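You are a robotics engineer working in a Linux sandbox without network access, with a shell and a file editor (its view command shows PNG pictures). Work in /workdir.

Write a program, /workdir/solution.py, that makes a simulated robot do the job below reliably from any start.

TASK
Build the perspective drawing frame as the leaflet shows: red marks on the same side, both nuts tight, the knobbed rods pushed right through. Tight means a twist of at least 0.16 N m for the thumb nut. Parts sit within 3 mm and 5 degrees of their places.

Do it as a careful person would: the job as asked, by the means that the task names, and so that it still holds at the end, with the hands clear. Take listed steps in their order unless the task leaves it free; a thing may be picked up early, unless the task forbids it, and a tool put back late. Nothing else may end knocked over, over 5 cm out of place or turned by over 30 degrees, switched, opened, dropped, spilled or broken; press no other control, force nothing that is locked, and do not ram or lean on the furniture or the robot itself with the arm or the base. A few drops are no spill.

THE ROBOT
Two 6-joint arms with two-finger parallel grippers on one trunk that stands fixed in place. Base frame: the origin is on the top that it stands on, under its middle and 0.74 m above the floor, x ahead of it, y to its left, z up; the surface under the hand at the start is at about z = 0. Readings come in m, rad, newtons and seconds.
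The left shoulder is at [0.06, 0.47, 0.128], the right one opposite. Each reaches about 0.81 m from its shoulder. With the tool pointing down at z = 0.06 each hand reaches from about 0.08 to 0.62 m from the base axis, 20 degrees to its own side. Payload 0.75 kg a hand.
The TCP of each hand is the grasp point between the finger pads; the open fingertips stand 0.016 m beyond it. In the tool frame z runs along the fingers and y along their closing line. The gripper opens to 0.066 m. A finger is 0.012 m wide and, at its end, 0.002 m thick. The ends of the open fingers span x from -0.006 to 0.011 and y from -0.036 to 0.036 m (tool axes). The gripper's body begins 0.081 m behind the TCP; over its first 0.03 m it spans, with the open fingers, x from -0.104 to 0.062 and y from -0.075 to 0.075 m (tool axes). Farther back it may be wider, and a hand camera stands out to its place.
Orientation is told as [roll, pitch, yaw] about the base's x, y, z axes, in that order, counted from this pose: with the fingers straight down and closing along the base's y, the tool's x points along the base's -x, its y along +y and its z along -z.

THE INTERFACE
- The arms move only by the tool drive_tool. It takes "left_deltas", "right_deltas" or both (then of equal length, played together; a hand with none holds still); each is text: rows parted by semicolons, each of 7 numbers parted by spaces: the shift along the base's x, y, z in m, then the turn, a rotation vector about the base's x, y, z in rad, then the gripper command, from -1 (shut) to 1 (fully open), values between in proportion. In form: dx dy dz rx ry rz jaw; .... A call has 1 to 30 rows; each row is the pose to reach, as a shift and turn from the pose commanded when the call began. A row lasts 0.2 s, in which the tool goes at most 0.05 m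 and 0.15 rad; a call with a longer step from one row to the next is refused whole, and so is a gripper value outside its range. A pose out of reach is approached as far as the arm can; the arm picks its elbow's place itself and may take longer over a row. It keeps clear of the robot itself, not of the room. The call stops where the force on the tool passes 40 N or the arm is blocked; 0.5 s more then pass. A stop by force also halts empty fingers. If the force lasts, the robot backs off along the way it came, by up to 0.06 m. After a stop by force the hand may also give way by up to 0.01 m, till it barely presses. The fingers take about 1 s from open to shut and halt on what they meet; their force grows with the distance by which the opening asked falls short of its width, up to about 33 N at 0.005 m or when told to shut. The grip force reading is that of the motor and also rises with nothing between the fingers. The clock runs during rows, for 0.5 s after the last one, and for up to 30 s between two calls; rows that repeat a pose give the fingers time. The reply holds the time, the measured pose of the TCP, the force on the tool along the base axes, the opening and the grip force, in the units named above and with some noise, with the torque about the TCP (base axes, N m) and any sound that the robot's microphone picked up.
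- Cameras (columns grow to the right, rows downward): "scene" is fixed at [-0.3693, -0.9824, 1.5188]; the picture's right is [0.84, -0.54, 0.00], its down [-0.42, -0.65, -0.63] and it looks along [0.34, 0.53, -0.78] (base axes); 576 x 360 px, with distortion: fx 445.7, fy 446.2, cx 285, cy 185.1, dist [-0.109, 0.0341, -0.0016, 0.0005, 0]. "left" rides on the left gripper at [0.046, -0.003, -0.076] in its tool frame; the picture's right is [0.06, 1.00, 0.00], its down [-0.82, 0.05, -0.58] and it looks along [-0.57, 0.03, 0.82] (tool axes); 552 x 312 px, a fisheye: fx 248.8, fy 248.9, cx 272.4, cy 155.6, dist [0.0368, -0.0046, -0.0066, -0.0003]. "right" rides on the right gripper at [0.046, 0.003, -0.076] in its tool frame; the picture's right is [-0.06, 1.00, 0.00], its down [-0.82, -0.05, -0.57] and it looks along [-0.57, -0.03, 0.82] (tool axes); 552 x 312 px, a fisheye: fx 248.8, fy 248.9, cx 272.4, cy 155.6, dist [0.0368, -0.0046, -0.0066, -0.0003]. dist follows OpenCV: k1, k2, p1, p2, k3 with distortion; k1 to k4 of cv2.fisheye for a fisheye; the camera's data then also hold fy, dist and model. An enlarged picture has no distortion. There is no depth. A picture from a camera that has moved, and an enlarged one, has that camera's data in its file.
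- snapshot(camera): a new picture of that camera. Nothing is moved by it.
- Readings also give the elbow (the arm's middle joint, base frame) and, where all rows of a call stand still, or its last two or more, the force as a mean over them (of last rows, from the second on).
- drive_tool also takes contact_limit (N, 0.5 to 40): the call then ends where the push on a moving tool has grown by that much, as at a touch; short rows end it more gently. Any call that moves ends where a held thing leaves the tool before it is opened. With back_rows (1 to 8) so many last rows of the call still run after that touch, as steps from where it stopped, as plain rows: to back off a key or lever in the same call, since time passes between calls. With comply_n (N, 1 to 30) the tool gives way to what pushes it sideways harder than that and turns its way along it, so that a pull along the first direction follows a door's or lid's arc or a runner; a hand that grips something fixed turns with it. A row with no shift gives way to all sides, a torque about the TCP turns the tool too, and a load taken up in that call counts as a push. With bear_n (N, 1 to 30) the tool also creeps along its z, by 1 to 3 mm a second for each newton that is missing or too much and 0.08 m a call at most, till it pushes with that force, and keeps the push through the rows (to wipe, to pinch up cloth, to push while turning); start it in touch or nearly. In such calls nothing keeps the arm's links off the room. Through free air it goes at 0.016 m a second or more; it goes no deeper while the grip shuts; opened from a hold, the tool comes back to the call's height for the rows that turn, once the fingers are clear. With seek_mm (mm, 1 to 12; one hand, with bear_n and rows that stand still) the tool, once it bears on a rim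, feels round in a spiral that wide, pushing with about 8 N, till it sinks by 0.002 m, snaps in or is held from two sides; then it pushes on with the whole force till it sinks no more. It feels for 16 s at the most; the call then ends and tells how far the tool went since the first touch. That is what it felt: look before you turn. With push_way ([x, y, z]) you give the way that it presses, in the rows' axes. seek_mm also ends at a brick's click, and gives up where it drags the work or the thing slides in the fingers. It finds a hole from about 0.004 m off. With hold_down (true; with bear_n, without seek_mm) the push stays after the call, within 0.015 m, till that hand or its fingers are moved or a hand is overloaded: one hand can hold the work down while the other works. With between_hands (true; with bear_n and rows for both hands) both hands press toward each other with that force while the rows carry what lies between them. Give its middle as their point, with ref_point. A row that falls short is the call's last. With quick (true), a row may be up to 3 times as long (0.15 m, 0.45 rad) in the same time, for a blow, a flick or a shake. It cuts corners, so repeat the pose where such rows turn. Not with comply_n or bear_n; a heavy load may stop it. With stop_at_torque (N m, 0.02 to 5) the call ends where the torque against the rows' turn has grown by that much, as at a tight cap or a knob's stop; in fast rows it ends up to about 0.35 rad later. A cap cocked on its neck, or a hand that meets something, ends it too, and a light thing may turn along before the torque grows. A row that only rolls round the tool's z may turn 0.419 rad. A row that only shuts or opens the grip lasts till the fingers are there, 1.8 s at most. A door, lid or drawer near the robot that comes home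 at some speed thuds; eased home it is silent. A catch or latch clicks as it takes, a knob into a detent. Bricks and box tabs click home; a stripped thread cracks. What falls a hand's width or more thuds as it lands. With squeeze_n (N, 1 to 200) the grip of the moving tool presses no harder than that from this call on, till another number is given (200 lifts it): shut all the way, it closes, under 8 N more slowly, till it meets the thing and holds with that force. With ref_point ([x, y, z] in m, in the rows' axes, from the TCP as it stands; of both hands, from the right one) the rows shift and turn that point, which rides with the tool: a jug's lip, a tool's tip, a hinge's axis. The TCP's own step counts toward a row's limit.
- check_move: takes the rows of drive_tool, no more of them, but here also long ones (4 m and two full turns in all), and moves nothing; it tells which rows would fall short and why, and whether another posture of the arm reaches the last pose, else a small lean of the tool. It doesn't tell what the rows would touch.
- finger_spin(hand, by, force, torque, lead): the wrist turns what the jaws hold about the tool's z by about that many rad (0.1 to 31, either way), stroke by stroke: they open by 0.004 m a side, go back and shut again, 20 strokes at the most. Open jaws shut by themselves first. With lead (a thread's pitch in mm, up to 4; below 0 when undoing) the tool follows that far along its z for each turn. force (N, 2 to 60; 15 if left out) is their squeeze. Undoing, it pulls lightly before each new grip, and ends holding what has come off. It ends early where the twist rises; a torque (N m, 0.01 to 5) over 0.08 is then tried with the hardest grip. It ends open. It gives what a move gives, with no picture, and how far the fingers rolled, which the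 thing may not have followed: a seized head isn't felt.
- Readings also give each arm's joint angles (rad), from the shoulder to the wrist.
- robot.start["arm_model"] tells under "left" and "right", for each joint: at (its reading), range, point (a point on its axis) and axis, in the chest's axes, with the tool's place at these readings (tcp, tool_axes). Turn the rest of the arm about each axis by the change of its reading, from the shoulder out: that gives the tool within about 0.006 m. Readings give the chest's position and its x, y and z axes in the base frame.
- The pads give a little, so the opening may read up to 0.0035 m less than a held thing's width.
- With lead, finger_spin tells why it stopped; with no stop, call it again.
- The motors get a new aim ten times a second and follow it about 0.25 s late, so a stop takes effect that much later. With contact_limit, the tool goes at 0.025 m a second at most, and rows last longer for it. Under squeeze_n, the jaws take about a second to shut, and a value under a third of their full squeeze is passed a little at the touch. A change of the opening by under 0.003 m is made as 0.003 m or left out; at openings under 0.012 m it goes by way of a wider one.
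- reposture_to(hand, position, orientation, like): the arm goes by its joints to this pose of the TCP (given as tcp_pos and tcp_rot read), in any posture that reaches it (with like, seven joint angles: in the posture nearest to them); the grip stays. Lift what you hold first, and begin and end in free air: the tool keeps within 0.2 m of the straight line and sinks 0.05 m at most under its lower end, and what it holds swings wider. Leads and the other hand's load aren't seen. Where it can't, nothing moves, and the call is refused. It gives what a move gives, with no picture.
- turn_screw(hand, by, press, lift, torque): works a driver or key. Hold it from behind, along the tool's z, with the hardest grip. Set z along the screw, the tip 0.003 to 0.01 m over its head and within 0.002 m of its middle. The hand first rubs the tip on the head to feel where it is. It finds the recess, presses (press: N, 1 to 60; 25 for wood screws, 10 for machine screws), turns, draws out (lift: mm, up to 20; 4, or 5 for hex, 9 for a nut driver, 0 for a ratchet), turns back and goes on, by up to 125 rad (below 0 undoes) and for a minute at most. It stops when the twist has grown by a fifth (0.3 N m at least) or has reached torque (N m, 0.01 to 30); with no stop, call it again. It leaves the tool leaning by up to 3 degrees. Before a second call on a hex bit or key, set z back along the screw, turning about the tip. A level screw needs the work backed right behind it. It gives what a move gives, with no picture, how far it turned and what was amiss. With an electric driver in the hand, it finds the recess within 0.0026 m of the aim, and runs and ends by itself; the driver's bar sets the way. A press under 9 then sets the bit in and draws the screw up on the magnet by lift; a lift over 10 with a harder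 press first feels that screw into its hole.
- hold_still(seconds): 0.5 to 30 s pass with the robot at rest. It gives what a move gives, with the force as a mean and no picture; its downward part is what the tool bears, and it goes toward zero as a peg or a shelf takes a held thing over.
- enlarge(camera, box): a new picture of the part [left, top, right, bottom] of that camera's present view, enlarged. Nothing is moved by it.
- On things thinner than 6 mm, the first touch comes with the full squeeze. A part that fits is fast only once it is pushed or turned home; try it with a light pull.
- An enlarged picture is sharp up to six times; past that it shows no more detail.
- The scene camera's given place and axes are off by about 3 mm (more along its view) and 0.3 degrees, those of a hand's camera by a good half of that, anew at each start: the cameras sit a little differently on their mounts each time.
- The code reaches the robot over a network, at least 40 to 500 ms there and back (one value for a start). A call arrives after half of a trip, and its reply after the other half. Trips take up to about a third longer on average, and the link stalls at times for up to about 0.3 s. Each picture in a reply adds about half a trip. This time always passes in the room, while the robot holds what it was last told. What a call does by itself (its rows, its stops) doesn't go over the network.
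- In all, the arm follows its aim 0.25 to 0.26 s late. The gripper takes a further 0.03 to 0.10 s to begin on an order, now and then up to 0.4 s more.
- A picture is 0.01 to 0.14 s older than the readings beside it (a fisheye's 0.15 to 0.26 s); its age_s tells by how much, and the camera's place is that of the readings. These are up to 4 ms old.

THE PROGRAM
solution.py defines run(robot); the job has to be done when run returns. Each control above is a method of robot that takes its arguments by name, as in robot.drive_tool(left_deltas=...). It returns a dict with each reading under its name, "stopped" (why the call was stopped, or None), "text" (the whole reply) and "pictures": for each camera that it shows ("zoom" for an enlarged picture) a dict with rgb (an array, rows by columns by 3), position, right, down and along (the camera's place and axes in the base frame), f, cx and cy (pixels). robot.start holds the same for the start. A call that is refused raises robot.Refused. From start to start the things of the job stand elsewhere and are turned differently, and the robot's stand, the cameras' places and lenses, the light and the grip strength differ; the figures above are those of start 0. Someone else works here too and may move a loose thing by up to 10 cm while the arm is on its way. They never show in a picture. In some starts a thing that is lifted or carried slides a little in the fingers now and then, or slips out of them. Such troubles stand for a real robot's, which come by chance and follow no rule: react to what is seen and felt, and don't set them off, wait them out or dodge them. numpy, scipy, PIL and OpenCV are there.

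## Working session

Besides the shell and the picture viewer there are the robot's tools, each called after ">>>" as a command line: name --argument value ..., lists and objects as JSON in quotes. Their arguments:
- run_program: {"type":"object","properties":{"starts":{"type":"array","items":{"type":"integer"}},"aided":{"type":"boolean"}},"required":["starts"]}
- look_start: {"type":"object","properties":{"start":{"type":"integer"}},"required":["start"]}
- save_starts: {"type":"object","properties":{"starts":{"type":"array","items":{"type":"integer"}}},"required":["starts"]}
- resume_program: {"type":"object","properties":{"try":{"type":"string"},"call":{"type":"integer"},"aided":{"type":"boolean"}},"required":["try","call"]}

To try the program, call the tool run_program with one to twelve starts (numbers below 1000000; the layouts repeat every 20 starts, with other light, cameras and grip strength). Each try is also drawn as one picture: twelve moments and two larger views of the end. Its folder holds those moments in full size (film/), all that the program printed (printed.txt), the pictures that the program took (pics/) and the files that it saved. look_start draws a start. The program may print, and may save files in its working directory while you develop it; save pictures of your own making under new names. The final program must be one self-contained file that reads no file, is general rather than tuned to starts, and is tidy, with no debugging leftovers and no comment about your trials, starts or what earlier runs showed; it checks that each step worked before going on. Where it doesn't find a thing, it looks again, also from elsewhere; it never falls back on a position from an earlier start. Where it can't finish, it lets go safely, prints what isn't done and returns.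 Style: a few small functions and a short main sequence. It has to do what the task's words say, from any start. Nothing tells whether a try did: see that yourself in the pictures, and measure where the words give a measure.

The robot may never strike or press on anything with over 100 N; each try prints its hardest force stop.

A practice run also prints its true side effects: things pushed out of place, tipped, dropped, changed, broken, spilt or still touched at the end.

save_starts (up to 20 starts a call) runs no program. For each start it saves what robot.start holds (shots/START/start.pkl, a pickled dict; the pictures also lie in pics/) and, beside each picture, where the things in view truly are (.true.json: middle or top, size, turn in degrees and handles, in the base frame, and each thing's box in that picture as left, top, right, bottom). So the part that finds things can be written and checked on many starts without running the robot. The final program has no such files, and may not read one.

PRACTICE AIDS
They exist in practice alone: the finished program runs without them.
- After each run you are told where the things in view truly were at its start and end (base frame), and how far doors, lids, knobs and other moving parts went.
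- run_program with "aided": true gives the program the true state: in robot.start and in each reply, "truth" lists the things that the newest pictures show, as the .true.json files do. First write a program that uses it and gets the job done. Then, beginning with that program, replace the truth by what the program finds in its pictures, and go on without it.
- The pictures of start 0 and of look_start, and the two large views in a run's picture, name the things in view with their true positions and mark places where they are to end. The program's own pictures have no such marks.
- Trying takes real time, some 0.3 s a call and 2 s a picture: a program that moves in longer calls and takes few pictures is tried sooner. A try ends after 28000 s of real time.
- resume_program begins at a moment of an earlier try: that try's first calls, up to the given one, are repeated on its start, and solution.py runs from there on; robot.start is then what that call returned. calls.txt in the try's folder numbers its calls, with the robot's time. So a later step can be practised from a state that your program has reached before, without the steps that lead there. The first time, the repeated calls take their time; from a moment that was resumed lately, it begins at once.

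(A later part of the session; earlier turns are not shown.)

View /workdir/v/final_b.png

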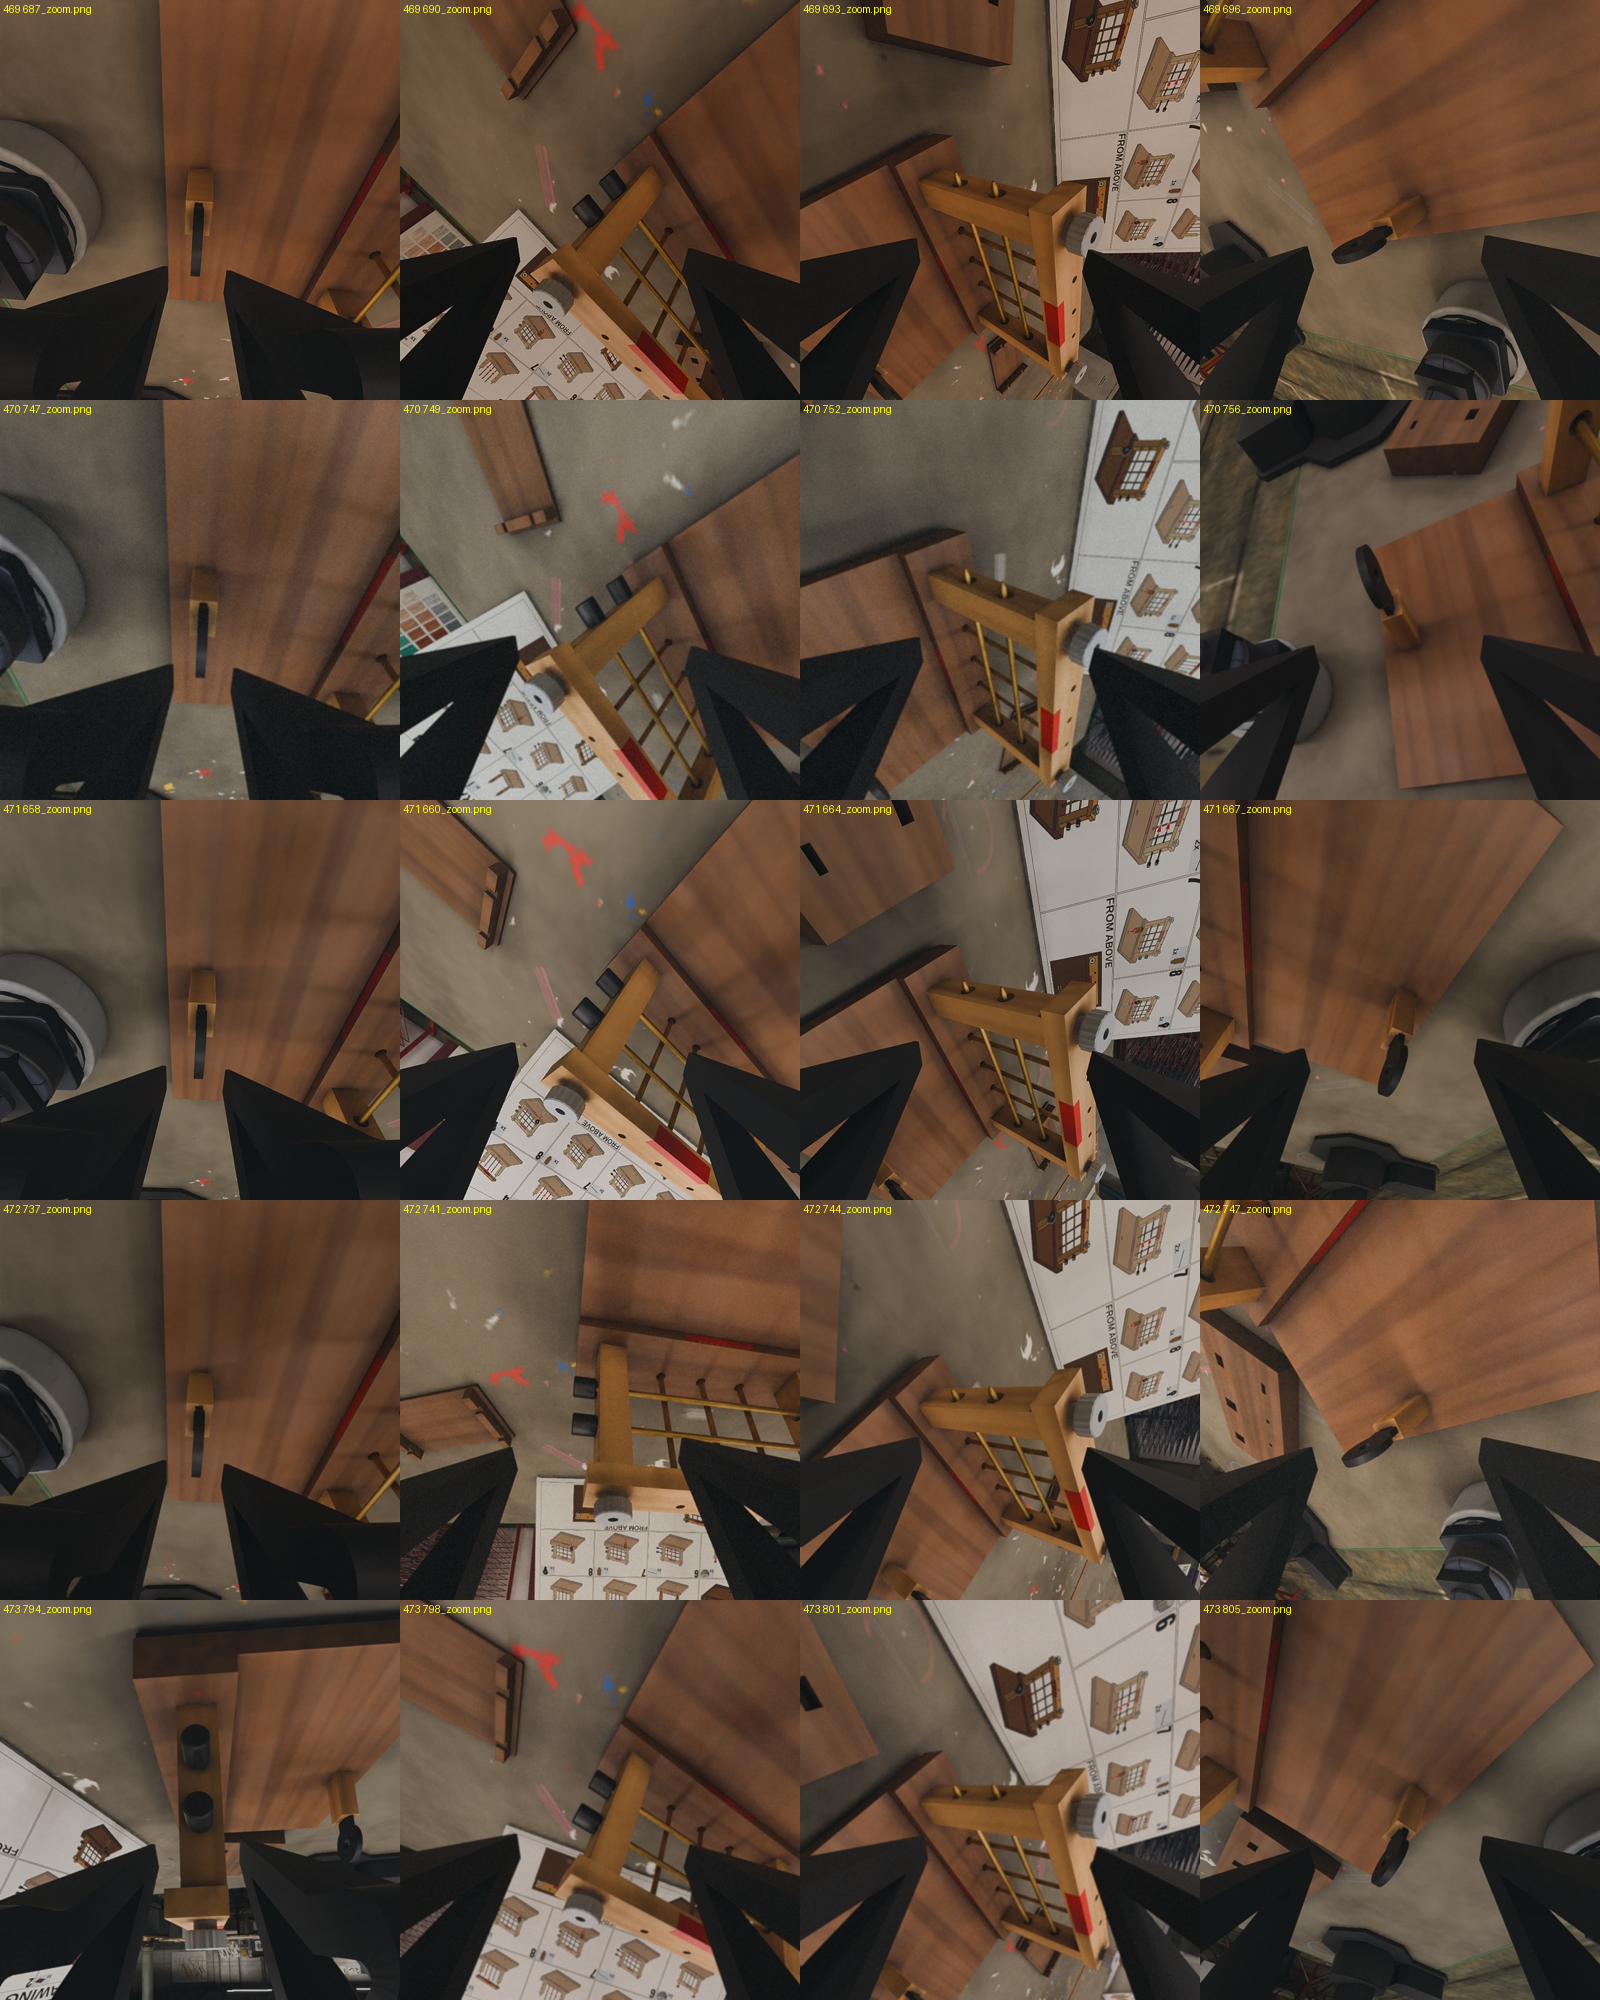

